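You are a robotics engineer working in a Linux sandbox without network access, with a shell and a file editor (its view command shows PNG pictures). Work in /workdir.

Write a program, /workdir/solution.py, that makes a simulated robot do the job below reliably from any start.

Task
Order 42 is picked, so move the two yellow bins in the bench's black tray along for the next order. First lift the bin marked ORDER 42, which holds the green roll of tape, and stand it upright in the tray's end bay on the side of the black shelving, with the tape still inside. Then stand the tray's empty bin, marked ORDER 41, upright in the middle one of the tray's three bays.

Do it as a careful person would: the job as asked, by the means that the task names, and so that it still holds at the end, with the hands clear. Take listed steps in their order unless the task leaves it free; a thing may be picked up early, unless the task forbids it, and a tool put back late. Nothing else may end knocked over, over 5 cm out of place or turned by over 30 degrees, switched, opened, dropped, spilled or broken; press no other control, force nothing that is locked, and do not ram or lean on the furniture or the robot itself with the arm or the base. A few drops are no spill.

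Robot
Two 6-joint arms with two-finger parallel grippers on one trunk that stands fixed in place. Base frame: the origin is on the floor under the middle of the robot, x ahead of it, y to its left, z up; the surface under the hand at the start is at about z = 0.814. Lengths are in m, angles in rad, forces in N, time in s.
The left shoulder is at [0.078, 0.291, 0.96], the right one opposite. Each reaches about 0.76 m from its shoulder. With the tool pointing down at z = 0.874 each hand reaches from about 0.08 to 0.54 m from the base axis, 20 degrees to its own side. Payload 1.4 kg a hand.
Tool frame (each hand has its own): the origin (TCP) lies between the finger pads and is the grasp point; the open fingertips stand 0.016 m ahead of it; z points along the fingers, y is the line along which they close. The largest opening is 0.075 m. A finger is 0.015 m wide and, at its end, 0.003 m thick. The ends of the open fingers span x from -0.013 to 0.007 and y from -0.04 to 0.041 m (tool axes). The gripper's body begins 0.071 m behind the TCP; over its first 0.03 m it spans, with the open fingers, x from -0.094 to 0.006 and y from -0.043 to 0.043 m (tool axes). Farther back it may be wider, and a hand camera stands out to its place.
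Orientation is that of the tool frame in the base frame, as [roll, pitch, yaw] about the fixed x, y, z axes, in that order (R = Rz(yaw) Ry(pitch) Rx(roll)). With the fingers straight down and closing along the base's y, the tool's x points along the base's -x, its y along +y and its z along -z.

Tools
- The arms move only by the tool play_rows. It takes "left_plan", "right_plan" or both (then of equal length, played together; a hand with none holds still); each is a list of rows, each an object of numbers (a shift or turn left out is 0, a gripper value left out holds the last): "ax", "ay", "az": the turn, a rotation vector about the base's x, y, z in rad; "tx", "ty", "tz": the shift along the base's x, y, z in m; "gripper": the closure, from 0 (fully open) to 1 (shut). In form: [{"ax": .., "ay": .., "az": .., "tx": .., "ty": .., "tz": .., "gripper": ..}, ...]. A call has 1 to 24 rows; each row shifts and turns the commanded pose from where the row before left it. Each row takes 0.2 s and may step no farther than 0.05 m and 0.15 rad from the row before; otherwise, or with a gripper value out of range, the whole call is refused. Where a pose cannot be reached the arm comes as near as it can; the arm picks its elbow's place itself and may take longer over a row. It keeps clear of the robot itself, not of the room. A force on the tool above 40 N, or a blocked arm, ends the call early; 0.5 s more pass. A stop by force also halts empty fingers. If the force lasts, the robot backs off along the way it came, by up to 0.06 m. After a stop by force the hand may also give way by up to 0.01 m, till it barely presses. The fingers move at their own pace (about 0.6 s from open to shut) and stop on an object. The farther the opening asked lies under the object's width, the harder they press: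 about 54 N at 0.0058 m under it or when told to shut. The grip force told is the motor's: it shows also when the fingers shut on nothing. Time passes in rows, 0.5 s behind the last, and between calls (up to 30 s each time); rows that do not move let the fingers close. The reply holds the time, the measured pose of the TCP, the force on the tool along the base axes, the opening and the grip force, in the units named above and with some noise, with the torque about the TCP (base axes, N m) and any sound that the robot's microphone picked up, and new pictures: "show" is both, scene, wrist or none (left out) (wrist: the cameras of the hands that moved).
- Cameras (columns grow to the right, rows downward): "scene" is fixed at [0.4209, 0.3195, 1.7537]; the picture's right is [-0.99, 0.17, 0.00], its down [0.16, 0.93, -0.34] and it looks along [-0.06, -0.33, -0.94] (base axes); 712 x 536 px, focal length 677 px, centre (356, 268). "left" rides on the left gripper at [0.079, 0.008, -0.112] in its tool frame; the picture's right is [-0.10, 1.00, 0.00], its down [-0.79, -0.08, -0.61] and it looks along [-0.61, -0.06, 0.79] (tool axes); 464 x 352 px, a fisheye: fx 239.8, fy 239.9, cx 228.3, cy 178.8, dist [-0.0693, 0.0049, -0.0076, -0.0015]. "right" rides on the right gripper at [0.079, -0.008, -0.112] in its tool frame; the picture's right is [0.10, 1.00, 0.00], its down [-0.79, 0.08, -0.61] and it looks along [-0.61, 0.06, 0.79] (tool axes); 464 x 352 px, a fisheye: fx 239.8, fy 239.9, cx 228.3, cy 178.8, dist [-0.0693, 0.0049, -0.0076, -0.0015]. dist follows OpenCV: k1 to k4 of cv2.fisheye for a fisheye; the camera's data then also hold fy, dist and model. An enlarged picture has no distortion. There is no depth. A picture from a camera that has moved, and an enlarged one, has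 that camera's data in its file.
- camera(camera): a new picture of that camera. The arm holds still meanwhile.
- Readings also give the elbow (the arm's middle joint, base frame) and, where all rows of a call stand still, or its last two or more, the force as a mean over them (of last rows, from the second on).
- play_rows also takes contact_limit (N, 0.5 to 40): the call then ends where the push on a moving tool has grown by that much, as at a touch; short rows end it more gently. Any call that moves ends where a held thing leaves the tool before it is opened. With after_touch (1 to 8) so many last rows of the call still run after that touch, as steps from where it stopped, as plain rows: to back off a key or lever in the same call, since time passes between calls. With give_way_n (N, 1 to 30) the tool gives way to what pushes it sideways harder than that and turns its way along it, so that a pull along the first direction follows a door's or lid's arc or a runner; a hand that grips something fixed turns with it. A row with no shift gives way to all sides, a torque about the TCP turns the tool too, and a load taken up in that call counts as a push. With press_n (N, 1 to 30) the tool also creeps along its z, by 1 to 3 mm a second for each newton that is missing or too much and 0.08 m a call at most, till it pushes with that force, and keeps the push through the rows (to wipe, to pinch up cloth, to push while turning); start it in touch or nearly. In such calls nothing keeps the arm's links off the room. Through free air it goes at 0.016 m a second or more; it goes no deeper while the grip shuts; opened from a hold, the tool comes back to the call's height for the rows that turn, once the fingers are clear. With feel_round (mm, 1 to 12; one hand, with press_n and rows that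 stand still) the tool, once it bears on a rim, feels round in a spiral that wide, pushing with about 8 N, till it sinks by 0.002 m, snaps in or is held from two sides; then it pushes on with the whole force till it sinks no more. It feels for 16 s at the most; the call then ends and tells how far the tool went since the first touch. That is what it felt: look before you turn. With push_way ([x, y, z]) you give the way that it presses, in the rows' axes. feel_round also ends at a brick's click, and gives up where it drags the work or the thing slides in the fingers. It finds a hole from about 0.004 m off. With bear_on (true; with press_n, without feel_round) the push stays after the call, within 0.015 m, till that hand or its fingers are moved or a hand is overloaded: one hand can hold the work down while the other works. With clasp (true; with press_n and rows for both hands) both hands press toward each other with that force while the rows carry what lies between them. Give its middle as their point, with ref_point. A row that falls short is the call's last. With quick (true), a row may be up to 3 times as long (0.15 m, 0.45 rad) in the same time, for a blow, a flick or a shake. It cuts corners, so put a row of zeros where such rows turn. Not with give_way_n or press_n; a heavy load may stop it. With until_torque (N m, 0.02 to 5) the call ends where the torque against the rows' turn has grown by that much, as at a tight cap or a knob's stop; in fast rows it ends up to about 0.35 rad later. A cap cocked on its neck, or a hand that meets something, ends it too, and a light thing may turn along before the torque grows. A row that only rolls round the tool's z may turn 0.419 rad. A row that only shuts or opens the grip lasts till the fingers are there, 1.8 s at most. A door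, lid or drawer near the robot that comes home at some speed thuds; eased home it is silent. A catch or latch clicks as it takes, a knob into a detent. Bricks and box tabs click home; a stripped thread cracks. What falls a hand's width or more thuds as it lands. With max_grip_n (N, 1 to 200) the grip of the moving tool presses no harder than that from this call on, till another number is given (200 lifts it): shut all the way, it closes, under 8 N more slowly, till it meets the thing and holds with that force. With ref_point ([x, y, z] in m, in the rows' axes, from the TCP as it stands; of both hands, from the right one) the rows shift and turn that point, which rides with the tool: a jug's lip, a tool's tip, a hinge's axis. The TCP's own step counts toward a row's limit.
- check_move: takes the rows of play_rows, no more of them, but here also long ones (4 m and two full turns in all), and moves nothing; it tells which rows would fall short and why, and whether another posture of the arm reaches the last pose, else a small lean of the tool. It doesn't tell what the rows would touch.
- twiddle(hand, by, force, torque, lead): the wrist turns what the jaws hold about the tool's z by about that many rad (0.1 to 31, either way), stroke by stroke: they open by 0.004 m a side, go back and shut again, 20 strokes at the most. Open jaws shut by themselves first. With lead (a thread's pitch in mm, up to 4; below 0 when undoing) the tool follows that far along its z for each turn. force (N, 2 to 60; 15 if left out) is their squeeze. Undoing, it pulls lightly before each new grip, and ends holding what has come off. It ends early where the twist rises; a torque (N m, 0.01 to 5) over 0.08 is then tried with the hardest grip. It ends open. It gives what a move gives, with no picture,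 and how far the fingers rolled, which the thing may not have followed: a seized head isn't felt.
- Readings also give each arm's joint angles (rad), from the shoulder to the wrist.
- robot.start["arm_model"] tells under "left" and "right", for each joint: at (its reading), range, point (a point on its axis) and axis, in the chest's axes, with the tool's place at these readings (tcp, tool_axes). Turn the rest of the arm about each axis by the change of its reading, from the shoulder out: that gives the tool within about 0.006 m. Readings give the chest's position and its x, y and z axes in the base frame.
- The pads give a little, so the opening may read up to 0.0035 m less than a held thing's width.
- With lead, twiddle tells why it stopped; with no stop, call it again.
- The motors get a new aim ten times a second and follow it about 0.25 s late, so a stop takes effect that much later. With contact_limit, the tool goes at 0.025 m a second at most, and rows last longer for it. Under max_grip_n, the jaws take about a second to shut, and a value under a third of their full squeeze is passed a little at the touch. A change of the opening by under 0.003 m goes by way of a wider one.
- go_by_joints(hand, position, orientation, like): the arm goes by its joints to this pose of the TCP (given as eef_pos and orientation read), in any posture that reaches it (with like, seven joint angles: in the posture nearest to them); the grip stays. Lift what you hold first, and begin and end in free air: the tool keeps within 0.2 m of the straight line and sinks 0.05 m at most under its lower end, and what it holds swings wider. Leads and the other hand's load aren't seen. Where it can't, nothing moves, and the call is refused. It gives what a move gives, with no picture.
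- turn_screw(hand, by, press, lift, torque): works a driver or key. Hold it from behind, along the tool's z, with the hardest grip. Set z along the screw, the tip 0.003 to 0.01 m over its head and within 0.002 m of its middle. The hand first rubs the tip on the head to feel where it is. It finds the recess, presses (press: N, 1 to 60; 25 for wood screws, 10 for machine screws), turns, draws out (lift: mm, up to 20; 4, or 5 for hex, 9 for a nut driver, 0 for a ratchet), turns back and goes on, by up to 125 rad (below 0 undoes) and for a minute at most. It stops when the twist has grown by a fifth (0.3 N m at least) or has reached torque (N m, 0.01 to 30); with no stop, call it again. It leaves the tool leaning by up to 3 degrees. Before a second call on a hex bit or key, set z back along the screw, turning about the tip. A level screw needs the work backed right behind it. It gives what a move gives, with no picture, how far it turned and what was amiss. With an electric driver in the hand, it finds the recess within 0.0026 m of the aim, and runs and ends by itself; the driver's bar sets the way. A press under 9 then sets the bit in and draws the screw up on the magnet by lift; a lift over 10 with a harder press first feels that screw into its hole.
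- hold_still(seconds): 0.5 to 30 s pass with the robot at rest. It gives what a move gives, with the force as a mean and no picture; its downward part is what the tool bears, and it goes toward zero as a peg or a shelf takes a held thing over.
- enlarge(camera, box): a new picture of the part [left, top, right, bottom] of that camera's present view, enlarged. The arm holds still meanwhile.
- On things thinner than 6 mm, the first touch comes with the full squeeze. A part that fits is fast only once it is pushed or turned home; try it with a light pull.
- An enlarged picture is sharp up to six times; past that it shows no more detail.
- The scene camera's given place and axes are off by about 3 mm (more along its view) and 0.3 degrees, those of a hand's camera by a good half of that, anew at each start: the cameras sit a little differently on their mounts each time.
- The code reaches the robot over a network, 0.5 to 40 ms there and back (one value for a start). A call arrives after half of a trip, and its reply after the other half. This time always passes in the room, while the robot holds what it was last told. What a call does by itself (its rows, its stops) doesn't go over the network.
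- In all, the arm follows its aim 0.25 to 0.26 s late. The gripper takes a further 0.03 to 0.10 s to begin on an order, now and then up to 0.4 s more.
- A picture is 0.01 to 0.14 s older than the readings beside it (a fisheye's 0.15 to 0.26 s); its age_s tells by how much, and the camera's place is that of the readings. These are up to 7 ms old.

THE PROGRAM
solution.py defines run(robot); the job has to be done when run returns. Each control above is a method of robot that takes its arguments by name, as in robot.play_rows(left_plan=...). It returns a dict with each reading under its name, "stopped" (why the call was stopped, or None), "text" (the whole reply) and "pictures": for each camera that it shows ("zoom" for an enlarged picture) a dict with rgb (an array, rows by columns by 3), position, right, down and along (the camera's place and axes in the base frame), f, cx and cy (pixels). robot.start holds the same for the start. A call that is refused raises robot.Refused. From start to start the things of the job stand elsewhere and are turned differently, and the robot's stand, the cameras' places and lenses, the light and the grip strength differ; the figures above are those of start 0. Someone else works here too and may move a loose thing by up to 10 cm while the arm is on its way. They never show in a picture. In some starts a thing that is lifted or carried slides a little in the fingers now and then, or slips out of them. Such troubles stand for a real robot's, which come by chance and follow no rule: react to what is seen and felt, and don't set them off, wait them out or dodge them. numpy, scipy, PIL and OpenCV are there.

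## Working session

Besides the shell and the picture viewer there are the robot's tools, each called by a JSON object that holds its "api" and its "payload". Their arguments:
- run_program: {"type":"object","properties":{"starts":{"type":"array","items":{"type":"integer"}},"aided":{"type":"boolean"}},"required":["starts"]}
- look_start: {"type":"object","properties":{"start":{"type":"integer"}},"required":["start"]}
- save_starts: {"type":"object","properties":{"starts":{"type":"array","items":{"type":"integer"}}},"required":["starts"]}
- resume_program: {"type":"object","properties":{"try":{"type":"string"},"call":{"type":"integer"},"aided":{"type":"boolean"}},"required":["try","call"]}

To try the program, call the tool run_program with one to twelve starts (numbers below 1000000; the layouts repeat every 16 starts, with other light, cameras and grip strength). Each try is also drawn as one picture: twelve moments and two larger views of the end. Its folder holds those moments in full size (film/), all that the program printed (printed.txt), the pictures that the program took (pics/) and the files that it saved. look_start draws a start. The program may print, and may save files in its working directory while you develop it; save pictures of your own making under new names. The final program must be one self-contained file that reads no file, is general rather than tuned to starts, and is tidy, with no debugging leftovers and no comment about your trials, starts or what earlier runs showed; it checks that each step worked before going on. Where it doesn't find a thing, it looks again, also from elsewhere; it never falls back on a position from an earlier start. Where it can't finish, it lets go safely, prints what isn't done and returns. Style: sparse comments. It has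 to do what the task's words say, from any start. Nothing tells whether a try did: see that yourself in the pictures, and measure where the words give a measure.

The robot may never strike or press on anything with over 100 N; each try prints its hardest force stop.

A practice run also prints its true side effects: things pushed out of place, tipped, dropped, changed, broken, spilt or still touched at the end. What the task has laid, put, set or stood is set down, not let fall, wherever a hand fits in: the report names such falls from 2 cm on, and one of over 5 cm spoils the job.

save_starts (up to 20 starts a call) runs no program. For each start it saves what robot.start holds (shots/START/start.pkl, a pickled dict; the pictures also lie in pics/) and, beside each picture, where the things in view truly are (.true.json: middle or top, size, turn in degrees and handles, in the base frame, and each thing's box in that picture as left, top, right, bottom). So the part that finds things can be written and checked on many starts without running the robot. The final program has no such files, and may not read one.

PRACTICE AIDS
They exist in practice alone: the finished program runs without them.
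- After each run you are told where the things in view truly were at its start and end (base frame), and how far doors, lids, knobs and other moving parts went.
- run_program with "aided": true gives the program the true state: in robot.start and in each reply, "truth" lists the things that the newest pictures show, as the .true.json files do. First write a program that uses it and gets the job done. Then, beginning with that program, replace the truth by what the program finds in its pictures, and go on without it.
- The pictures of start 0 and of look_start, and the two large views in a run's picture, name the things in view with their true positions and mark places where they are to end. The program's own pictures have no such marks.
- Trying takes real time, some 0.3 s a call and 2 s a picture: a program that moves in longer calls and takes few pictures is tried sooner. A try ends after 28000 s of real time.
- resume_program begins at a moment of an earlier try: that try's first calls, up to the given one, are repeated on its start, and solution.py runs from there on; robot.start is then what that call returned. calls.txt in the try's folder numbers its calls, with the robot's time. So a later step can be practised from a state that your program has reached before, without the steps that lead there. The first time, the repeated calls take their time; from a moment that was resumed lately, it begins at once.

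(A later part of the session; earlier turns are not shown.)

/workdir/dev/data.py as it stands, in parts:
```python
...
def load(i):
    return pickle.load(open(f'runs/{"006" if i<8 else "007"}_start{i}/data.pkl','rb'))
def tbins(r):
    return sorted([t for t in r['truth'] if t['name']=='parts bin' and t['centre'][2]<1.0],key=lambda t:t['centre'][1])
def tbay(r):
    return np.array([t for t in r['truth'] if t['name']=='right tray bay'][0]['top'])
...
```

View /workdir/m.png

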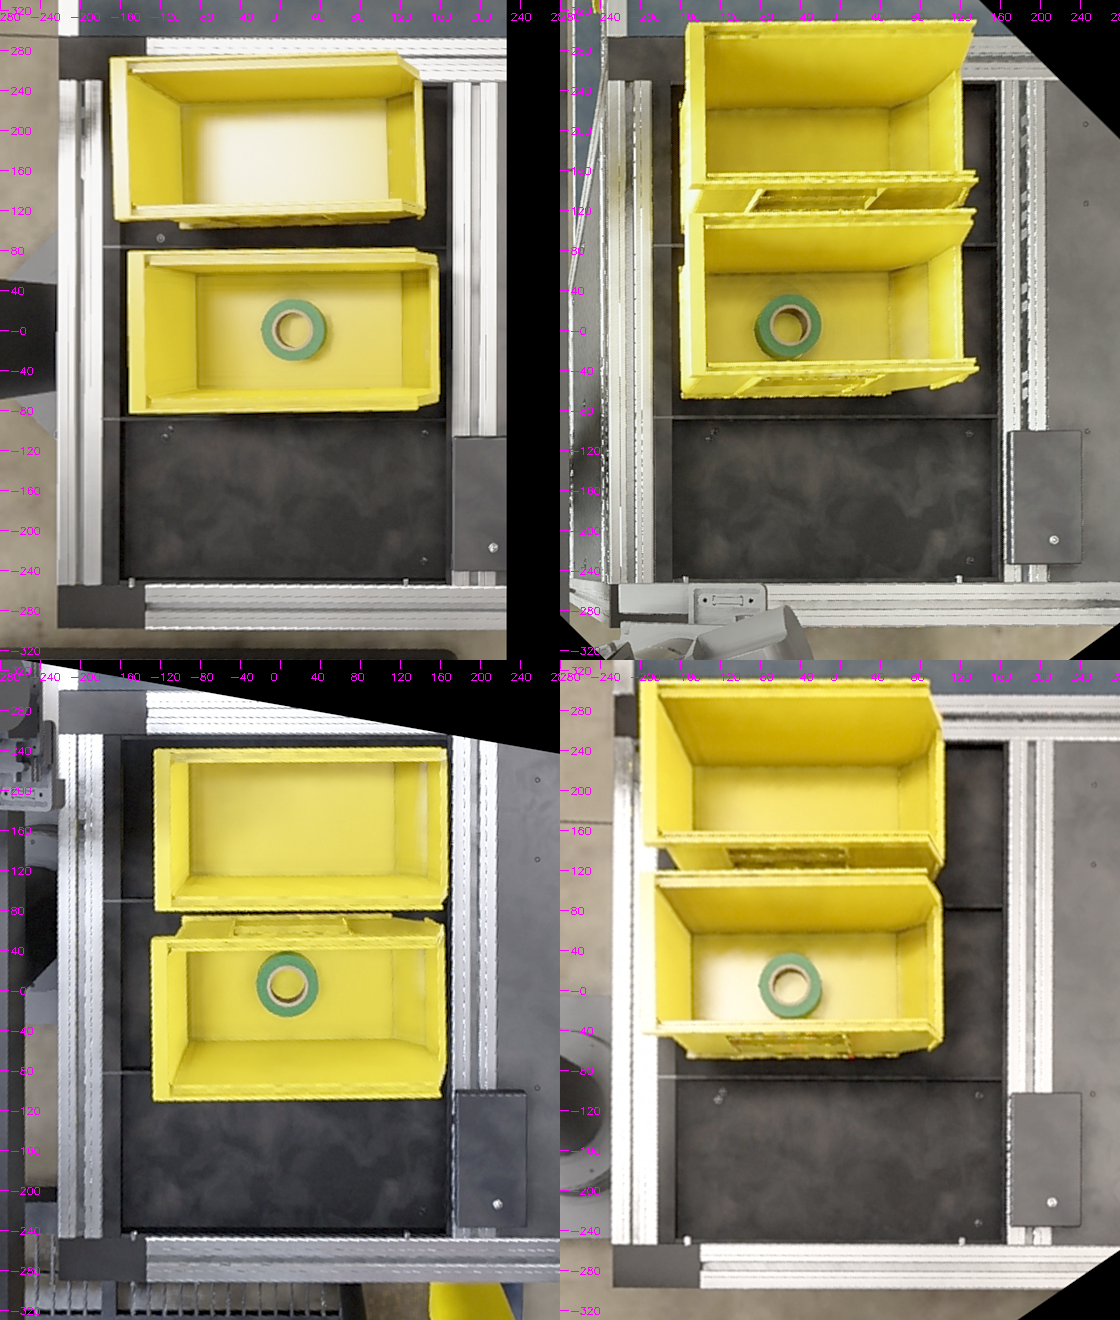

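```bash
cd /workdir; cat > dev/vision.py <<'EOF'
"""Move two parts bins one bay along their tray, each carried by a side wall."""
import cv2
import numpy as np
from scipy.optimize import least_squares
from scipy.spatial.transform import Rotation

FLOOR = 0.814

# Tray, from its middle: x runs along a bay, y across the three bays.
BAY_PITCH = 0.1685
BAY_HALF = np.array([0.163, 0.079])
RAIL_TOP = 0.018
RAIL_WIDTH = 0.045
TRAY_X = (-0.181, 0.168)
TRAY_Y = (-0.2515, 0.2515)

# Bin, from the middle of its underside: x toward its low front, z up.
BIN_HEIGHT = 0.127
BIN_WALL = 0.0655
BIN_FOOT = np.array([[x, y, 0.0] for x in (-0.1185, 0.094) for y in (-0.0645, 0.0645)])
# Convex outlines in (x, z), each with the spans of y that it fills, in mm.
BIN_PARTS = [
    ([(-118.5, 0), (94, 0), (94, 4), (-118.5, 4)], [(-64.5, 64.5)]),
    ([(-118.5, 0), (-115.5, 0), (-115.5, 122), (-118.5, 122)], [(-62, 62)]),
    ([(-134.5, 117), (-120, 117), (-120, 127), (-134.5, 127)], [(-70.5, 70.5)]),
    ([(-118.5, 0), (94, 0), (125, 23), (133, 68), (117, 123), (-118.5, 123)], [(-63, -60.3), (60.3, 63)]),
    ([(-120, 117), (118, 117), (118, 120), (-120, 120)], [(-71, -63), (63, 71)]),
    ([(-120, 117), (118, 117), (119, 127), (-120, 127)], [(-71, -68.5), (68.5, 71)]),
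    ([(94, 0), (125, 23), (123, 25), (93, 4)], [(-62, 62)]),
    ([(125, 23), (134.5, 68), (129, 68), (123, 25)], [(-65, 65)]),
    ([(134.5, 68), (119, 120), (116, 120), (131, 68)], [(-67, -63), (63, 67)]),
]
BIN_CREASES = [
    ((93, -55, 4), (93, 55, 4)), ((-115.5, -55, 4), (-115.5, 55, 4)),
    ((-105, -60.3, 4), (90, -60.3, 4)), ((-105, 60.3, 4), (90, 60.3, 4)),
]


# ---------------------------------------------------------------- geometry

def frame(position=(0, 0, 0), turn=(0, 0, 0)):
    pose = np.eye(4)
    pose[:3, :3] = Rotation.from_rotvec(turn).as_matrix()
    pose[:3, 3] = position
    return pose


def place(pose, points):
    return np.asarray(points, float) @ pose[:3, :3].T + pose[:3, 3]


def turn_between(start, end):
    return Rotation.from_matrix(end[:3, :3] @ start[:3, :3].T).as_rotvec()


def nudged(pose, step, pivot):
    """The pose turned by step[3:] about the pivot and shifted by step[:3]."""
    return frame(pivot + step[:3], step[3:]) @ frame(-pivot) @ pose


def yaw_of(pose):
    return np.arctan2(pose[1, 0], pose[0, 0])


def tilt_of(pose):
    return np.arccos(np.clip(pose[2, 2], -1, 1))


def unit(vectors):
    return vectors / np.maximum(np.linalg.norm(vectors, axis=-1, keepdims=True), 1e-12)


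def along_lines(lines, spacing):
    """Evenly spread points on line segments, and the lines' directions there."""
    points, ways = [], []
    for a, b in np.asarray(lines, float):
        count = int(np.linalg.norm(b - a) / spacing + 0.5)
        for share in (np.arange(count) + 0.5) / max(count, 1):
            points.append(a + share * (b - a))
            ways.append(unit(b - a))
    return np.array(points), np.array(ways)


class BinShape:
    def __init__(self):
        self.solids, edges = [], []
        for outline, spans in BIN_PARTS:
            for low, high in spans:
                near = np.array([(x, low, z) for x, z in outline]) / 1000
                far = np.array([(x, high, z) for x, z in outline]) / 1000
                sides = unit(np.cross([0, 1, 0], np.roll(near, -1, 0) - near))
                self.solids.append((np.vstack([sides, [0, -1, 0], [0, 1, 0]]),
                                    np.r_[(sides * near).sum(1), -near[0, 1], far[0, 1]]))
                edges += [*zip(near, far), *zip(near, np.roll(near, -1, 0)), *zip(far, np.roll(far, -1, 0))]
        self.edges = along_lines(edges, 0.007)
        self.creases = along_lines(np.array(BIN_CREASES) / 1000, 0.007)

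    def first_hit(self, poses, eye, points):
        """Where rays from the eye first meet a bin, with 1 standing for the given points."""
        first = np.full(len(points), np.inf)
        for pose in poses:
            origin = (eye - pose[:3, 3]) @ pose[:3, :3]
            rays = (points - eye) @ pose[:3, :3]
            for normals, offsets in self.solids:
                rate = normals @ rays.T + 1e-15
                at = (offsets - normals @ origin)[:, None] / rate
                enter = np.where(rate < 0, at, 0).max(0)
                leave = np.where(rate > 0, at, np.inf).min(0)
                first = np.where(enter < leave, np.minimum(first, enter), first)
        return first


BIN = BinShape()


# ------------------------------------------------------------------ vision

class View:
    """One picture, its camera and the part of it that the robot hides."""

    def __init__(self, picture, robot_hulls=()):
        self.eye = np.array(picture["position"], float)
        self.axes = np.array([picture["right"], picture["down"], picture["along"]], float)
        self.focal = np.array([picture["f"], picture.get("fy", picture["f"])], float)
        self.centre = np.array([picture["cx"], picture["cy"]], float) - 0.5
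        self.dist = picture.get("dist")
        rgb = cv2.GaussianBlur(np.asarray(picture["rgb"], np.float32), (0, 0), 0.6)
        red, green, blue = rgb[..., 0], rgb[..., 1], rgb[..., 2]
        chroma = (np.minimum(red, green) - blue) / (rgb.max(2) + 40)
        self.green = (green > 1.25 * red + 6) & (green > 1.05 * blue + 6)
        self.yellow = np.clip((chroma - 0.12) / 0.25, 0, 1) * ~self.green
        self.light = np.log(rgb.mean(2) + 20)
        self.free = np.ones(red.shape, np.float32)
        if self.dist is not None:
            rows, columns = np.indices(red.shape)
            self.free[np.hypot(columns - self.centre[0], rows - self.centre[1]) > 0.95 * self.focal[0]] = 0
        for hull in robot_hulls:
            cv2.fillConvexPoly(self.free, cv2.convexHull(np.rint(self.project(hull)).astype(np.int32)), 0)

    def project(self, points):
        local = (np.asarray(points) - self.eye) @ self.axes.T
        if self.dist is None:
            return self.centre + self.focal * local[..., :2] / np.maximum(local[..., 2:], 0.02)
        angle = np.minimum(np.arctan2(np.linalg.norm(local[..., :2], axis=-1), local[..., 2]), 1.35)
        radius = angle * np.polyval([*self.dist[::-1], 1], angle ** 2)
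        return self.centre + self.focal * unit(local[..., :2]) * radius[..., None]

    @staticmethod
    def read(image, pixels):
        pixels = np.asarray(pixels, np.float32)
        grid = pixels if pixels.ndim == 3 else pixels[None]
        values = cv2.remap(image.astype(np.float32), grid[..., 0], grid[..., 1], cv2.INTER_LINEAR)
        return values.reshape(pixels.shape[:-1])

    def from_above(self, image, origin, half, cell):
        """The image as a map of the xy plane of a frame, indexed by x and y."""
        x, y = (np.arange(-round(h / cell), round(h / cell) + 1) * cell for h in half)
        grid = np.stack(np.meshgrid(x, y, [0.0], indexing="ij"), -1)[:, :, 0]
        return self.read(image, self.project(place(origin, grid))), grid

    def steps_across(self, image, points, across, reach, signed=True):
        """Pixel normals at the points, and the place and height of the image's best drop along each."""
        pixels = self.project(points)
        normals = unit(self.project(points + 1e-4 * across) - pixels)
        offsets = np.arange(-reach - 3, reach + 3.1, 0.5)
        lines = pixels[:, None] + offsets[None, :, None] * normals[:, None]
        kernel = np.array([[0.1, 0.15, 0.25, 0.3, 0.2, 0, -0.2, -0.3, -0.25, -0.15, -0.1]], np.float32)
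        drop = cv2.filter2D(self.read(image, lines), -1, kernel, borderType=cv2.BORDER_REPLICATE)
        drop = (drop if signed else np.abs(drop)) * (cv2.erode(self.read(self.free, lines), np.ones((1, 9))) > 0.9)
        peak = (drop >= np.roll(drop, 1, 1)) & (drop >= np.roll(drop, -1, 1)) & (np.abs(offsets) <= reach)
        best = (drop * peak * (1 - 0.5 * np.abs(offsets) / reach)).argmax(1)
        rows = np.arange(len(best))
        return normals, lines[rows, best], (drop * peak)[rows, best]


def seen_edges(view, pose, others, samples):
    """Those of the bin's samples that the camera sees, each with a step of one pixel across its edge."""
    points, ways = place(pose, samples[0]), samples[1] @ pose[:3, :3].T
    keep = view.read(view.free, view.project(points)) > 0.9
    points, ways = points[keep], ways[keep]
    distance = np.linalg.norm(points - view.eye, axis=1)
    keep = BIN.first_hit([pose, *others], view.eye, points) > 1 - 0.002 / distance
    across = unit(np.cross(ways, points - view.eye)) * (distance / view.focal[0])[:, None]
    return points[keep], across[keep]


def bin_outline(view, pose, others):
    """Points where the bin borders on its background, each with the way out."""
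    points, across = seen_edges(view, pose, others, BIN.edges)
    points, across = np.vstack([points, points]), np.vstack([across, -across])
    for pixels, on_bin in ((0.2, False), (-0.2, True), (3, False), (-2, True)):
        keep = np.isfinite(BIN.first_hit([pose, *others], view.eye, points + pixels * across)) == on_bin
        points, across = points[keep], across[keep]
    return points, unit(across)


def adjust(view, pose, prior, matches, scale):
    """Robust Gauss-Newton steps that draw matched points of a body to their pixels."""
    prior_pose, pivot, spread = prior
    points, normals, targets, trust = (np.concatenate(part) for part in zip(*matches))
    noise = np.maximum(0.0025 * view.focal[0] / np.linalg.norm(points - view.eye, axis=1), 3.0)
    local = place(np.linalg.inv(pose), points)
    anchor = place(np.linalg.inv(prior_pose), pivot)

    def misses(candidate):
        return ((view.project(place(candidate, local)) - targets) * normals).sum(1)

    for _ in range(4):
        centre = place(pose, anchor)
        miss = misses(pose)
        slope = np.stack([(misses(nudged(pose, 1e-5 * e, centre)) - miss) / 1e-5 for e in np.eye(6)], 1)
        weighted = slope.T * trust / noise ** 2 / (1 + (miss / scale) ** 2) ** 2
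        drift = np.r_[centre - pivot, turn_between(prior_pose, pose)]
        step = np.linalg.solve(weighted @ slope + np.diag(spread ** -2.0),
                               -weighted @ miss - drift / spread ** 2)
        pose = nudged(pose, step, centre)
    return pose


def fit_bin(view, pose, prior, others=(), reach=24):
    """The bin's pose that fits the picture best, and the share of its outline that was found."""
    share = 0.0
    for reach in (reach, reach, 0.7 * reach, 0.5 * reach, 0.35 * reach, 6, 4, 4):
        reach = max(reach, 4)
        points, across = bin_outline(view, pose, others)
        if len(points) < 15:
            return pose, 0.0
        normals, targets, height = view.steps_across(view.yellow, points, across, reach)
        matches = [(points, normals, targets, 1.0 * (height > 0.2))]
        share = np.mean((height > 0.2) & (np.linalg.norm(targets - view.project(points), axis=1) < 2.5))
        points, across = seen_edges(view, pose, others, BIN.creases)
        if reach <= 8 and len(points):
            normals, targets, height = view.steps_across(view.light, points, unit(across), reach, signed=False)
            matches.append((points, normals, targets, 0.5 * (height > 0.03)))
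        pose = adjust(view, pose, prior, matches, max(0.6 * reach, 2.5))
    return pose, share


def spreads(shift, lift, tilt, yaw):
    return np.array([shift, shift, lift, *np.radians([tilt, tilt, yaw])])


def tray_edges():
    """The rails' inner edges, each point with the way into the tray."""
    (x0, x1), (y0, y1) = TRAY_X, TRAY_Y
    corners = np.array([(x0, y0, RAIL_TOP), (x1, y0, RAIL_TOP), (x1, y1, RAIL_TOP), (x0, y1, RAIL_TOP)])
    points, ways = along_lines(list(zip(corners, np.roll(corners, -1, 0))), 0.006)
    return points, np.cross([0, 0, 1], ways)


def find_tray(view):
    """The dark tray within its bright rails: its pose and the share of its edge that was found."""
    cell = 0.004
    x, y = np.meshgrid(np.arange(-60, 61) * cell, np.arange(-78, 79) * cell, indexing="ij")
    outside = np.max([TRAY_X[0] - x, x - TRAY_X[1], TRAY_Y[0] - y, y - TRAY_Y[1]], 0)
    rail, dark = (outside > 0) & (outside < RAIL_WIDTH), (outside < 0) & (outside > -0.06)
    template = (rail / rail.sum() - dark / dark.sum()).astype(np.float32)
    usable = view.free * (cv2.dilate(view.yellow, np.ones((5, 5))) < 0.6)
    contrast = cv2.GaussianBlur((view.light - np.median(view.light)) * usable, (0, 0), 1.0)
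    best = (-np.inf, None)
    for yaw in np.radians(np.arange(-30, 31, 2)):
        origin = frame((0.45, 0, FLOOR + RAIL_TOP), (0, 0, yaw))
        top, grid = view.from_above(contrast, origin, (0.32, 0.4), cell)
        score = cv2.filter2D(top, -1, template, borderType=cv2.BORDER_CONSTANT)
        at = np.unravel_index(score.argmax(), score.shape)
        if score[at] > best[0]:
            best = (score[at], origin @ frame(grid[at] - [0, 0, RAIL_TOP]))
    pose, share = best[1], 0.0
    prior = (pose, pose[:3, 3].copy(), spreads(0.02, 1e-4, 0.01, 3))
    local, inward = tray_edges()
    for reach in (8, 6, 4, 4):
        points, across = place(pose, local), inward @ pose[:3, :3].T
        keep = view.read(usable, view.project(points)) > 0.9
        if keep.sum() < 40:
            return pose, 0.0
        normals, targets, height = view.steps_across(view.light, points[keep], across[keep], reach)
        share = np.mean((height > 0.3) & (np.linalg.norm(targets - view.project(points[keep]), axis=1) < 2))
        pose = adjust(view, pose, prior, [(points[keep], normals, targets, 1.0 * (height > 0.3))], 0.5 * reach)
    return pose, share


def find_bins(view, tray):
    """Two bins in or on the tray: their poses and the shares of their outlines that were found."""
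    cell = 0.004
    x, y = np.meshgrid(np.arange(-40, 41) * cell, np.arange(-24, 25) * cell, indexing="ij")
    outside = np.max([-0.1345 - x, x - 0.125, np.abs(y) - 0.071], 0)
    template = (1.0 * (outside < 0) - 0.7 * ((outside > 0) & (outside < 0.02))).astype(np.float32)
    origin = tray @ frame((0, 0, BIN_HEIGHT))
    top, grid = view.from_above(view.yellow * view.free, origin, (0.3, 0.4), cell)
    poses = []
    for _ in range(2):
        score = cv2.filter2D(top, -1, template, borderType=cv2.BORDER_CONSTANT)
        score[(np.abs(grid[..., 0]) > 0.14) | (np.abs(grid[..., 1]) > 0.28)] = -np.inf
        at = grid[np.unravel_index(score.argmax(), score.shape)]
        poses.append(tray @ frame(at))
        top[np.all(np.abs(grid - at)[..., :2] < (0.15, 0.078), -1)] = 0
    shares = [0.0, 0.0]
    for k in (0, 1, 0, 1):
        guess, fits = poses[k], []
        for side in (0,) if shares[k] > 0.8 else (0, -0.02, 0.02):
            start = guess @ frame((0, side, 0))
            prior = (guess, guess[:3, 3].copy(), spreads(0.05, 5e-4, 0.1, 15))
            fits.append(fit_bin(view, start, prior, [poses[1 - k]], reach=20))
        poses[k], shares[k] = max(fits, key=lambda fit: fit[1])
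    return poses, shares


def tape_area(view, pose):
    """How much green, in square metres, lies low within the bin."""
    top, _ = view.from_above(view.green * view.free, pose @ frame((0, 0, 0.02)), (0.125, 0.06), 0.002)
    return top.sum() * 0.002 ** 2
EOF
cat > dev/draw.py <<'EOF'
from vision import *
import vision
def draw(pic,view,poses,tray=None,scale=1):
    im=np.ascontiguousarray(pic['rgb'][:,:,::-1]).copy()
    m=view.free<0.5; im[m]=(im[m]*0.6+np.array([90,0,0])).astype(np.uint8)
    im=cv2.resize(im,None,fx=scale,fy=scale,interpolation=cv2.INTER_CUBIC)
    def dots(P,col):
        if len(P):
            for u in (view.project(P)+0.5)*scale-0.5: cv2.circle(im,(int(u[0]*16),int(u[1]*16)),12,col,-1,cv2.LINE_AA,4)
    for k,p in enumerate(poses):
        o=[q for j,q in enumerate(poses) if j!=k]
        dots(bin_outline(view,p,o)[0],(0,0,255)); dots(seen_edges(view,p,o,BIN.creases)[0],(255,0,0))
    if tray is not None: dots(place(tray,tray_edges()[0]),(0,255,0))
    return im
def tpose(t):
    return frame((*t['centre'][:2],FLOOR),(0,0,np.radians(t['yaw']+90)))
def fmt(p):
    return f"[{p[0,3]*1000:6.1f} {p[1,3]*1000:6.1f} {p[2,3]*1000:6.1f}] {np.degrees(Rotation.from_matrix(p[:3,:3]).as_rotvec()).round(1)}"
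EOF
cat > dev/t1.py <<'EOF'
import sys,time; sys.path.insert(0,'dev')
from data import load,tbins,tbay
from draw import *
np.set_printoptions(suppress=True,linewidth=200)
ims=[]
for i in range(16):
    D=load(i); pic=D['park']['pictures']['scene']; t0=time.time()
    v=View(pic); tray,s=find_tray(v); poses,sh=find_bins(v,tray)
    o=np.argsort([p[1,3] for p in poses]); poses=[poses[k] for k in o]; sh=[sh[k] for k in o]
    T=tbins(D['start']); bay=tbay(D['start'])+[0,0.1685,0]
    e=lambda p,c,y:np.r_[(p[:2,3]-c[:2])*1000,np.degrees(yaw_of(p))-y].round(1)
    print(i,'tray',e(tray,bay,0),round(s,2),[ (str(e(p,np.array(t['centre']),t['yaw']+90)),round(float(q),2),round(float(tape_area(v,p))*1e4,1)) for p,t,q in zip(poses,T,sh)],round(time.time()-t0,1))
    ims.append(draw(pic,v,poses,tray))
cv2.imwrite('m.png',np.vstack([np.hstack([ims[2],ims[5]]),np.hstack([ims[9],ims[12]])]))
EOF
python3 dev/t1.py
```

```text
0 tray [ 3.2  4.7 -0.1] 0.98 [('[2.8 1.6 0.9]', 0.67, 15.0), ('[3.5 3.8 0.5]', 0.82, 0.0)] 0.8
1 tray [-5.5 -3.4  0.5] 0.82 [('[-0.1 -1.7  0.1]', 0.83, 12.9), ('[-3.3  1.6  0.3]', 0.75, 0.0)] 0.8
2 tray [-6.  -1.3  0.1] 0.98 [('[ 1.3 -2.2  0.7]', 0.64, 14.0), ('[-5.8  2.4  0.2]', 0.78, 0.0)] 0.9
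3 tray [ 3.2 -2.8 -0.2] 0.97 [('[ 1.4 -4.3 -0.6]', 0.67, 12.8), ('[ 2.9 -4.3  0.1]', 0.82, 0.0)] 0.7
4 tray [ 0.3 -7.1 -0. ] 0.83 [('[-2.1 -6.  -0. ]', 0.95, 13.7), ('[-2.8 -6.9  0.5]', 0.98, 0.0)] 0.6
5 tray [-2.6 -1.9  0.2] 0.94 [('[-0.2 -0.8 -0.3]', 0.97, 8.4), ('[-1.5  3.1  0.1]', 0.94, 0.0)] 0.7
6 tray [-8.6 -6.7 -0. ] 0.75 [('[-7.3 -5.3 -0.2]', 0.91, 13.7), ('[-6.4 -4.4  0.6]', 0.86, 0.0)] 0.6
7 tray [-3.3  2.4  0.1] 0.93 [('[-3.8  4.2 -0.1]', 0.72, 13.8), ('[-2.1  1.   0.7]', 0.8, 0.0)] 0.7
8 tray [-4. -7.  0.] 0.96 [('[-1.  -4.2 -0.8]', 0.92, 12.2), ('[-1.5 -4.1  0.7]', 0.98, 0.0)] 0.6
9 tray [-1.  -1.7 -0.3] 0.97 [('[ 2.4 -2.7 -0.1]', 0.81, 8.6), ('[0.1 4.8 0.6]', 0.73, 0.0)] 0.5
10 tray [-5.3 -2.   0.3] 0.95 [('[-4.5 -2.  -0.2]', 1.0, 12.8), ('[-4.7 -1.6  0.7]', 1.0, 0.0)] 0.6
11 tray [-4.  -5.2  0. ] 0.96 [('[-1.  -7.2 -0.4]', 0.92, 12.6), ('[-2.  -3.2  0.2]', 0.88, 0.0)] 0.5
12 tray [-8.   3.4  0.2] 0.92 [('[-6.5  4.7 -0.1]', 0.74, 12.4), ('[-8.2  2.1 -0.1]', 0.91, 0.0)] 0.6
13 tray [-0.3 -1.5  0.2] 0.94 [('[-0.7 -3.2 -0. ]', 0.94, 12.2), ('[-1.3 -0.4  0.5]', 0.96, 0.0)] 0.6
14 tray [-1.8 -1.1  0.4] 0.95 [('[-1.8 -2.7  1.5]', 0.71, 14.6), ('[-3.  -4.2  1. ]', 0.76, 0.0)] 0.8
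15 tray [-6.1 -3.6  0.2] 0.92 [('[-5.5 -4.   0.3]', 0.85, 9.2), ('[-7.6 -4.6  0.9]', 0.91, 0.0)] 0.5
```

View /workdir/m.png

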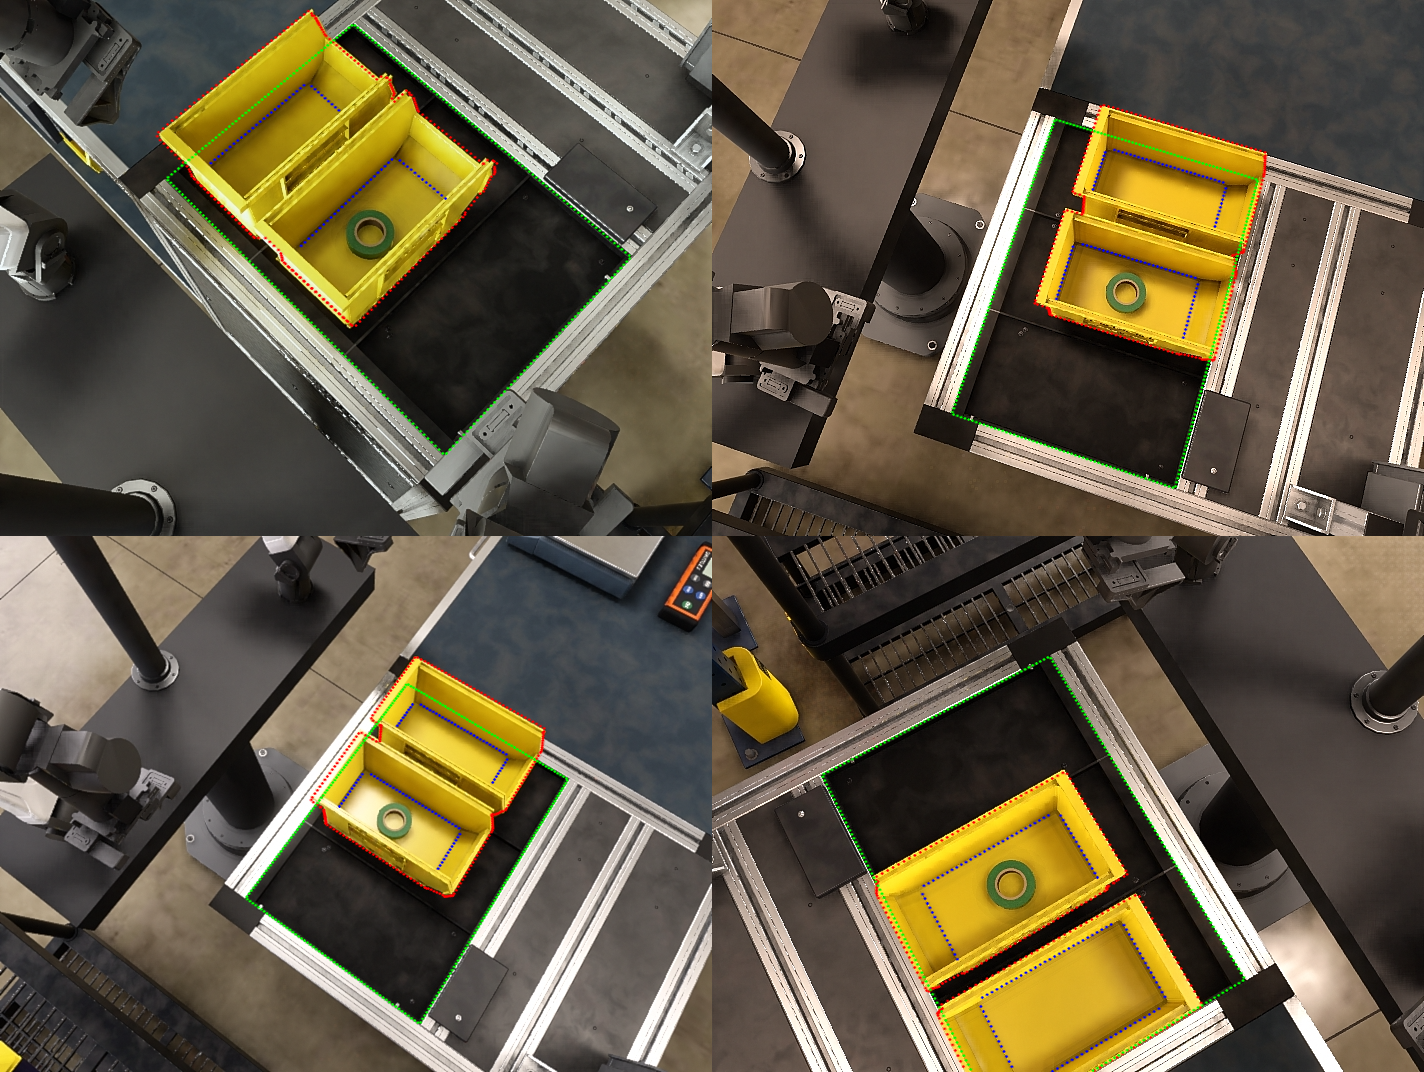

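```bash
cd /workdir; python3 - <<'EOF'
s=open('dev/vision.py').read()
s=s.replace('''        chroma = (np.minimum(red, green) - blue) / (rgb.max(2) + 40)
''','''        chroma = np.minimum(red, green) - blue
''')
s=s.replace('''        self.yellow = np.clip((chroma - 0.12) / 0.25, 0, 1) * ~self.green
''','''        self.yellow = np.clip((chroma / (rgb.max(2) + 40) - 0.12) / 0.25, 0, 1) * ~self.green
        self.chroma = np.maximum(chroma, 0) / max(np.percentile(chroma, 95), 60)
''')
s=s.replace('''    def steps_across(self, image, points, across, reach, signed=True):
        """Pixel normals at the points, and the place and height of the image's best drop along each."""''','''    def steps_across(self, kind, points, across, reach):
        """Pixel normals at the points, and the place and height of the best edge of that kind along each."""''')
s=s.replace('''offsets = np.arange(-reach - 3, reach + 3.1, 0.5)''','''offsets = np.arange(-reach - 4, reach + 4.1, 0.5)''')
s=s.replace('''        drop = cv2.filter2D(self.read(image, lines), -1, kernel, borderType=cv2.BORDER_REPLICATE)
        drop = (drop if signed else np.abs(drop)) * (cv2.erode(self.read(self.free, lines), np.ones((1, 9))) > 0.9)
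        peak = (drop >= np.roll(drop, 1, 1)) & (drop >= np.roll(drop, -1, 1)) & (np.abs(offsets) <= reach)
        best = (drop * peak * (1 - 0.5 * np.abs(offsets) / reach)).argmax(1)
        rows = np.arange(len(best))
        return normals, lines[rows, best], (drop * peak)[rows, best]
''','''        drop = cv2.filter2D(self.read(self.chroma if kind == "outline" else self.light, lines), -1, kernel)
        if kind == "crease":
            drop = np.abs(drop)
        peak = (drop >= np.roll(drop, 1, 1)) & (drop >= np.roll(drop, -1, 1)) & (np.abs(offsets) <= reach)
        peak &= cv2.erode(self.read(self.free, lines), np.ones((1, 9))) > 0.9
        if kind == "outline":
            yellow = self.read(self.yellow, lines)
            peak &= np.roll(yellow, 4, 1) - np.roll(yellow, -7, 1) > 0.25
        best = (drop * peak * (1 - 0.5 * np.abs(offsets) / reach)).argmax(1)
        rows = np.arange(len(best))
        return normals, lines[rows, best], (drop * peak)[rows, best]
''')
s=s.replace('view.steps_across(view.yellow, points, across, reach)','view.steps_across("outline", points, across, reach)')
s=s.replace('(height > 0.2)','(height > 0.12)')
s=s.replace('view.steps_across(view.light, points, unit(across), reach, signed=False)','view.steps_across("crease", points, unit(across), reach)')
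s=s.replace('view.steps_across(view.light, points[keep]','view.steps_across("rail", points[keep]')
open('dev/vision.py','w').write(s)
EOF
python3 dev/t1.py; cat > dev/t2.py <<'EOF'
import sys,time; sys.path.insert(0,'dev')
from data import load,tbins,tbay
from draw import *
np.set_printoptions(suppress=True,linewidth=200)
ims=[];res={}
for i in range(16):
    D=load(i); v=View(D['park']['pictures']['scene']); tray,s=find_tray(v); poses,sh=find_bins(v,tray)
    poses.sort(key=lambda p:p[1,3]); T=tbins(D['start']); out=[]
    for k in (0,1):
        pic=D[f'zoom{k}']['pictures']['zoom']; z=View(pic)
        p,q=fit_bin(z,poses[k],(poses[k],poses[k][:3,3].copy(),spreads(.02,.005,10,10)),[poses[1-k]],12)
        out.append(fmt(np.linalg.inv(tpose(T[k]))@p)+f' {q:.2f}')
        pp=list(poses); pp[k]=p
        if (i,k) in ((2,0),(3,0),(9,1),(14,0)): ims.append(draw(pic,z,pp))
    print(i,*out)
cv2.imwrite('m.png',np.vstack([np.hstack(ims[:2]),np.hstack(ims[2:])]))
EOF
python3 dev/t2.py
```

```text
0 tray [ 3.2  4.7 -0.1] 0.98 [('[ 3.3  1.8 -0.3]', 0.8, 14.9), ('[3.5 2.6 0.4]', 0.87, 0.0)] 0.8
1 tray [-5.5 -3.4  0.5] 0.82 [('[-1.7 -0.6  0.1]', 0.87, 13.1), ('[-3.5  1.6  0.2]', 0.82, 0.0)] 0.6
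2 tray [-6.  -1.3  0.1] 0.98 [('[-3.2 -0.6  0.1]', 0.9, 13.9), ('[-3.9  1.2  0.3]', 0.92, 0.0)] 0.6
3 tray [ 3.2 -2.8 -0.2] 0.97 [('[ 1.4 -3.1 -0.4]', 0.98, 12.7), ('[ 2.1 -2.9 -0.3]', 0.92, 0.0)] 0.6
4 tray [ 0.3 -7.1 -0. ] 0.83 [('[-2.6 -6.  -0.1]', 1.0, 13.7), ('[-2.9 -6.1  0.4]', 1.0, 0.0)] 0.6
5 tray [-2.6 -1.9  0.2] 0.94 [('[ 0.1  0.  -0.3]', 0.98, 8.4), ('[-1.2  1.9  0.4]', 0.98, 0.0)] 0.7
6 tray [-8.6 -6.7 -0. ] 0.75 [('[-7.1 -4.9 -0.3]', 0.98, 13.7), ('[-6.4 -4.2  0.4]', 0.87, 0.0)] 0.6
7 tray [-3.3  2.4  0.1] 0.93 [('[-2.7  2.2 -0.1]', 1.0, 13.9), ('[-3.8  1.2  0.4]', 0.95, 0.0)] 0.7
8 tray [-4. -7.  0.] 0.96 [('[-1.7 -3.8 -0.4]', 0.98, 12.2), ('[-2.  -3.3  0.5]', 0.97, 0.0)] 0.7
9 tray [-1.  -1.7 -0.3] 0.97 [('[ 0.5 -0.9 -0.4]', 0.83, 8.6), ('[0.1 2.  0.6]', 0.99, 0.0)] 0.6
10 tray [-5.3 -2.   0.3] 0.95 [('[-4.2 -1.3 -0.2]', 0.99, 12.9), ('[-4.5 -1.4  0.7]', 0.99, 0.0)] 0.6
11 tray [-4.  -5.2  0. ] 0.96 [('[-1.9 -5.2 -0.3]', 0.99, 12.6), ('[-2.  -4.6  0.3]', 0.98, 0.0)] 0.6
12 tray [-8.   3.4  0.2] 0.92 [('[-6.1  3.2  0. ]', 1.0, 12.5), ('[-7.3  2.4  0.2]', 0.98, 0.0)] 0.6
13 tray [-0.3 -1.5  0.2] 0.94 [('[-0.6 -1.6 -0.3]', 0.91, 12.3), ('[-0.9 -1.2  0.5]', 0.99, 0.0)] 0.7
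14 tray [-1.8 -1.1  0.4] 0.95 [('[-1.  -2.   0.3]', 0.99, 14.6), ('[-2.2 -3.   0.9]', 0.99, 0.0)] 0.6
15 tray [-6.1 -3.6  0.2] 0.92 [('[-5.7 -3.4 -0. ]', 0.99, 9.2), ('[-7.7 -4.6  0.6]', 0.88, 0.0)] 0.6
0 [   3.3    4.3    3.2] [ 0.8  0.1 -0.3] 0.91 [   3.4    3.0    2.9] [0.5 0.  0.3] 0.98
1 [  -3.0   -1.1    5.2] [-0.2  0.2  0.1] 0.99 [  -4.8   -2.8    8.0] [-0.6  0.6  0.9] 0.95
2 [  -4.2   -2.0    4.5] [-1.4  1.  -0.1] 0.88 [  -4.0    0.3    1.8] [ 0.3 -0.   0.5] 0.96
3 [   1.8   -3.4    3.7] [-0.3  0.3 -0.4] 0.89 [   2.2   -4.8    4.2] [-0.7  0.4 -0.4] 0.90
4 [  -2.8   -7.2    1.6] [-0.6  0.5 -0.1] 0.95 [  -2.6   -5.8    2.3] [0.2 0.4 0.5] 0.96
5 [  -0.6   -1.4    3.3] [-0.7  0.4 -0.3] 0.90 [  -1.4    0.2    2.3] [-0.   0.2  0.5] 0.95
6 [  -7.3   -5.2    4.6] [-0.3  0.7 -0.3] 0.92 [  -6.9   -7.2    3.8] [-1.2  0.7  0.4] 0.92
7 [  -2.8    4.1    3.3] [ 1.   0.7 -0.3] 0.97 [  -4.1    2.1    1.7] [0.4 0.5 0.5] 0.92
8 [  -2.9   -5.3    6.4] [-0.5  0.7 -0.2] 0.98 [  -2.8   -6.3    4.9] [-1.   0.6  0.6] 0.94
9 [  -0.6   -1.9    4.9] [-0.2  0.6 -0.4] 0.73 [  -0.0    0.9    4.4] [0.9 0.4 0.3] 0.98
10 [  -4.6   -1.4    1.0] [-0.1  0.5 -0.1] 0.99 [  -4.7   -3.4   -0.2] [-1.3  0.3  0.6] 0.94
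11 [  -2.5   -5.2    0.0] [-0.4  0.4 -0.3] 0.67 [  -2.3   -4.7   -0.3] [-0.2  0.4  0.4] 0.68
12 [  -6.5    4.8    3.8] [ 1.   0.6 -0.2] 0.94 [  -7.7    2.7    3.2] [0.3 0.5 0.4] 0.97
13 [  -0.8   -2.4    0.3] [-0.5  0.2 -0.2] 0.91 [  -0.7   -0.2   -2.3] [ 0.2 -0.   0.4] 0.96
14 [  -1.5   -0.6    2.8] [0.7 0.4 0.3] 0.94 [  -2.5   -3.4    1.5] [-0.3  0.2  0.8] 0.99
15 [  -6.9   -3.7   -1.5] [-0.3  0.8  0. ] 0.92 [  -8.4   -6.4   -1.8] [-1.4  0.6  0.7] 0.87
```

View /workdir/m.png

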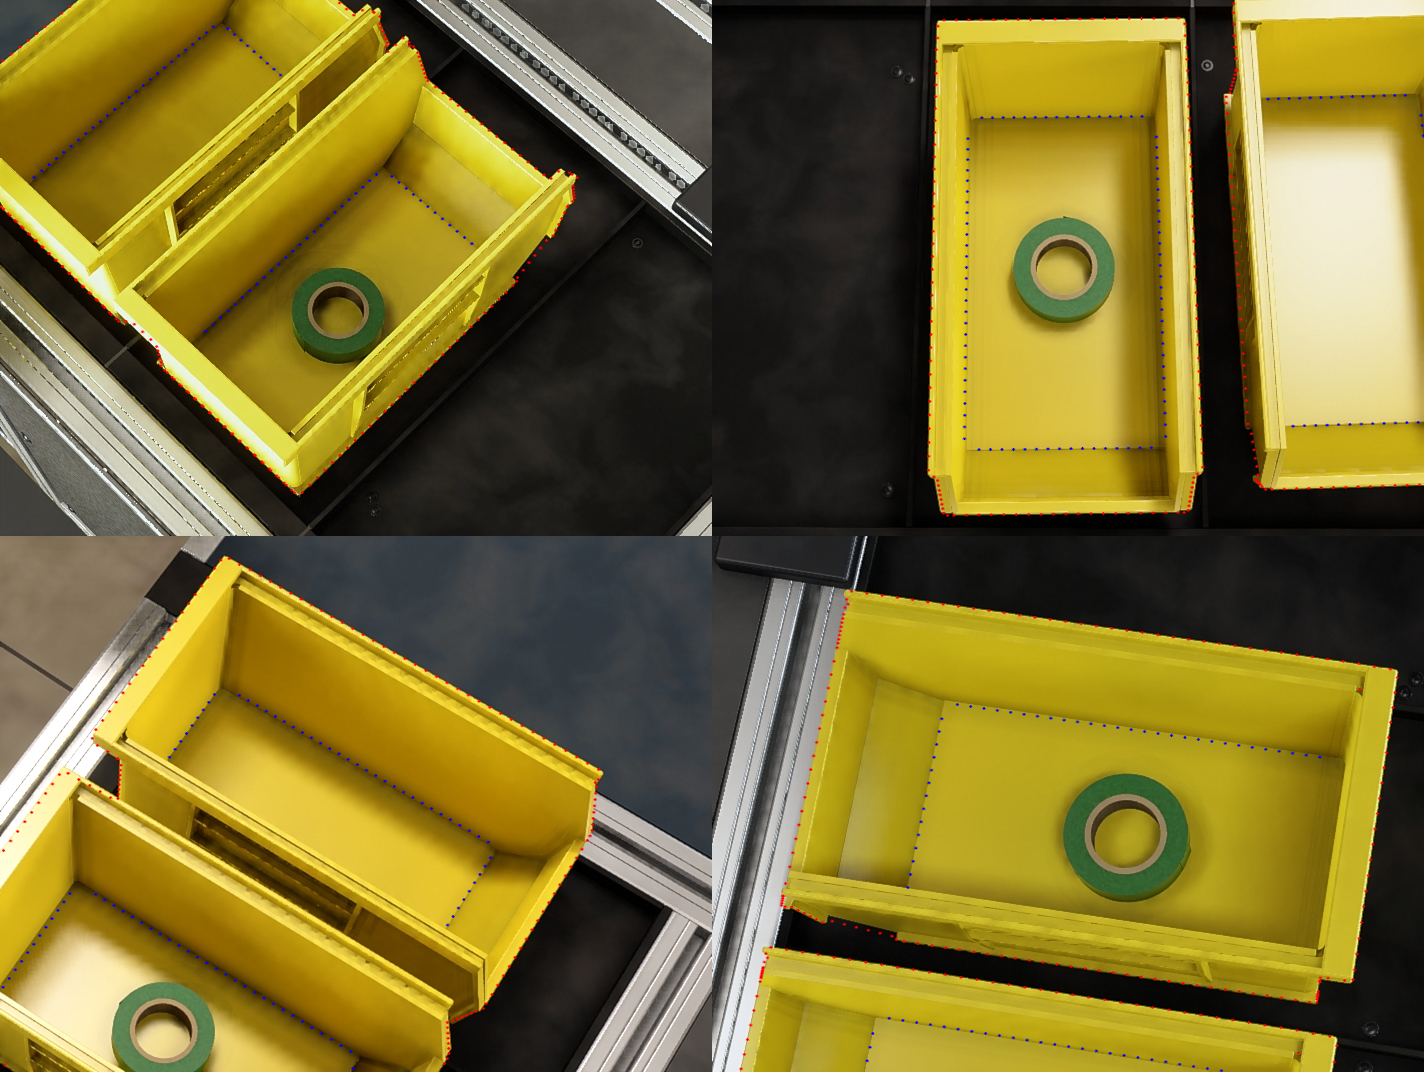

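```bash
cd /workdir; cat > dev/t3.py <<'EOF'
import sys,time,collections; sys.path.insert(0,'dev')
from data import load,tbins,tbay
from draw import *
np.set_printoptions(suppress=True,linewidth=200)
acc=collections.defaultdict(list); zs=[]
for i in range(16):
    D=load(i); v=View(D['park']['pictures']['scene']); tray,s=find_tray(v); poses,sh=find_bins(v,tray)
    poses.sort(key=lambda p:p[1,3])
    for k in (0,1):
        z=View(D[f'zoom{k}']['pictures']['zoom'])
        p,q=fit_bin(z,poses[k],(poses[k],poses[k][:3,3].copy(),spreads(.02,.002,.1,10)),[poses[1-k]],12); zs.append(p[2,3]-FLOOR)
        for kind,(P,A) in (('outline',bin_outline(z,p,[poses[1-k]])),('crease',seen_edges(z,p,[poses[1-k]],BIN.creases))):
            A=unit(A); n,t,h=z.steps_across(kind,P,A,8)
            r=((t-z.project(P))*n).sum(1)*np.linalg.norm(P-z.eye,axis=1)/z.focal[0]*1000
            L=place(np.linalg.inv(p),P)*1000; Al=A@p[:3,:3]
            S=BIN.edges if kind=='outline' else BIN.creases
            for l,a,rr,hh in zip(L,Al,r,h):
                if hh<(0.12 if kind=='outline' else 0.03): continue
                j=np.argmin(np.linalg.norm(S[0]*1000-l,axis=1)); w=np.abs(S[1][j])
                if kind=='crease': sg=np.sign(a@(l*[1,1,0]*(1-w))); rr*=sg
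                key=(kind,int(l[0]//40*40+20) if w[1]<.5 else float(round(l[0],1)),float(round(abs(l[1]),1)) if w[1]<.5 else -1,int(round(l[2])) if w[2]<0.01 else f'~{int(l[2]//25*25+12)}')
                acc[key].append(rr)
print('z',np.mean(zs))
for k in sorted(acc,key=str):
    a=np.array(acc[k])
    if len(a)>25: print(k,len(a),np.median(a).round(2),end=' | ')
EOF
python3 dev/t3.py
```

```text
z 0.0012545402757372752
('crease', -100, 60.3, 4) 144 0.0 | ('crease', -115.5, -1, 4) 364 0.71 | ('crease', -20, 60.3, 4) 222 0.0 | ('crease', -60, 60.3, 4) 185 0.0 | ('crease', 100, 60.3, 4) 36 0.31 | ('crease', 20, 60.3, 4) 222 0.0 | ('crease', 60, 60.3, 4) 217 0.0 | ('crease', 93.0, -1, 4) 441 -0.3 | ('outline', -100, 63.0, '~12') 52 -0.3 | ('outline', -100, 63.0, '~37') 38 -1.34 | ('outline', -100, 63.0, '~62') 41 0.0 | ('outline', -100, 64.5, 0) 70 1.27 | ('outline', -100, 71.0, 117) 100 0.0 | ('outline', -100, 71.0, 127) 225 0.28 | ('outline', -118.5, -1, 0) 79 0.33 | ('outline', -134.5, -1, 127) 580 0.0 | ('outline', -140, 70.5, 117) 43 0.58 | ('outline', -140, 70.5, 127) 80 0.84 | ('outline', -20, 64.5, 0) 84 1.26 | ('outline', -20, 71.0, 117) 60 0.0 | ('outline', -20, 71.0, 127) 216 0.28 | ('outline', -60, 64.5, 0) 84 1.27 | ('outline', -60, 71.0, 117) 50 0.0 | ('outline', -60, 71.0, 127) 180 0.28 | ('outline', 100, 63.0, '~12') 71 -1.48 | ('outline', 100, 64.5, 0) 28 1.26 | ('outline', 100, 67.0, '~112') 33 0.3 | ('outline', 100, 71.0, 117) 50 0.0 | ('outline', 100, 71.0, 127) 213 0.27 | ('outline', 134.5, -1, 68) 647 0.0 | ('outline', 140, 65.0, '~37') 66 0.88 | ('outline', 140, 65.0, '~62') 29 0.59 | ('outline', 140, 67.0, '~112') 72 0.55 | ('outline', 140, 67.0, '~62') 46 0.0 | ('outline', 140, 67.0, '~87') 159 0.64 | ('outline', 20, 64.5, 0) 70 1.23 | ('outline',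 20, 71.0, 117) 60 0.0 | ('outline', 20, 71.0, 127) 210 0.27 | ('outline', 60, 64.5, 0) 84 1.25 | ('outline', 60, 71.0, 117) 60 0.0 | ('outline', 60, 71.0, 127) 175 0.27 | 
```

```bash
cd /workdir; cat > dev/arm.py <<'EOF'


# ------------------------------------------------------------------- robot

class Kinematics:
    def __init__(self, start, hand):
        model = start["arm_model"][hand]
        self.ranges = np.array(model["range"], float)
        self.used = np.flatnonzero(self.ranges[:, 1] > self.ranges[:, 0])
        self.ranges = self.ranges[self.used]
        chest = frame(start["chest position"])
        chest[:3, :3] = np.array(start["chest axes"]).T
        self.home = np.array(model["at"])[self.used]
        self.points = place(chest, np.array(model["point"])[self.used])
        self.axes = unit(np.array(model["axis"])[self.used] @ chest[:3, :3].T)
        tool = frame(model["tcp"])
        tool[:3, :3] = Rotation.from_matrix(np.array(model["tool_axes"]).T).as_matrix()
        self.tool = chest @ tool

    def forward(self, angles):
        """The tool's pose and the places of the joints."""
        turns = Rotation.from_rotvec(self.axes * (angles - self.home)[:, None]).as_matrix()
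        motion, joints = np.eye(4), []
        for point, turn in zip(self.points, turns):
            joints.append(place(motion, point))
            step = np.eye(4)
            step[:3, :3], step[:3, 3] = turn, point - turn @ point
            motion = motion @ step
        return motion @ self.tool, np.array(joints)

    def reaches(self, pose, margin=0.06):
        def miss(angles):
            tool = self.forward(angles)[0]
            return np.r_[tool[:3, 3] - pose[:3, 3], 0.2 * turn_between(pose, tool)]

        low, high = self.ranges[:, 0] + margin, self.ranges[:, 1] - margin
        fit = least_squares(miss, np.clip(self.home, low + 0.1, high - 0.1), bounds=(low, high), max_nfev=40)
        return np.linalg.norm(fit.fun) < 0.001


def tool_pose(reading, hand):
    pose = frame(reading[f"{hand}_eef_pos"])
    pose[:3, :3] = Rotation.from_euler("xyz", reading[f"{hand}_orientation"]).as_matrix()
    return pose


def box(x, y, z):
    return np.array([(a, b, c) for a in x for b in y for c in z], float)


def gripper_hulls(reading, hand):
    """Point sets whose hulls cover the two fingers and the gripper's body."""
    half = reading[f"{hand}_finger_gap"] / 2
    hulls = [box((-0.095, 0.006), (-0.075, 0.075), (-0.073, -0.1))]
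    for side in (-1, 1):
        hulls.append(np.vstack([box((-0.006, 0.006), side * (half + np.array([-0.002, 0.006])), [0.018]),
                                box((-0.075, 0.004), side * (half + np.array([-0.002, 0.034])), [-0.06, -0.075])]))
    return [place(tool_pose(reading, hand), hull) for hull in hulls]


def arm_hulls(reading, hand, kinematics):
    """Point sets whose hulls cover the arm, its gripper and its camera, with some room to spare."""
    ball = unit(box((-1, 0, 1), (-1, 0, 1), (-1, 0, 1)))
    tool = tool_pose(reading, hand)
    joints = kinematics.forward(np.array(reading[f"{hand}_joint angles"])[kinematics.used])[1]
    rods = [(joints[1], joints[2], 0.05), (joints[2], joints[3], 0.045), (joints[3], joints[4], 0.05),
            (joints[4], joints[5], 0.05), (joints[5], place(tool, (-0.044, 0, -0.1)), 0.045),
            (place(tool, (-0.044, 0, -0.115)), place(tool, (0.085, 0, -0.115)), 0.022)]
    hulls = [np.vstack([a + radius * ball, b + radius * ball]) for a, b, radius in rods]
    return hulls + [(hull[:, None] + 0.006 * ball).reshape(-1, 3) for hull in gripper_hulls(reading, hand)]
EOF
cat > dev/t4.py <<'EOF'
import sys,time; sys.path.insert(0,'dev')
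from data import load,tbins,tbay
from draw import *
exec(open('dev/arm.py').read())
ims=[];ims2=[]
for i,key,h in ((3,'above0','right'),(9,'down0','right'),(14,'down1','left')):
    D=load(i); r=D[key]; pic=r['pictures'][h]
    v=View(pic,gripper_hulls(r,h)); ims.append(cv2.resize(draw(pic,v,[]),(534,405)))
    pic=r['pictures']['scene']; K={h:Kinematics(D['start'],h) for h in ('left','right')}
    v=View(pic,sum([arm_hulls(r,h,K[h]) for h in K],[])); ims2.append(cv2.resize(draw(pic,v,[]),(534,405)))
cv2.imwrite('m.png',np.vstack([np.hstack(ims),np.hstack(ims2)]))
EOF
python3 dev/t4.py
```

```text
(no output)
```

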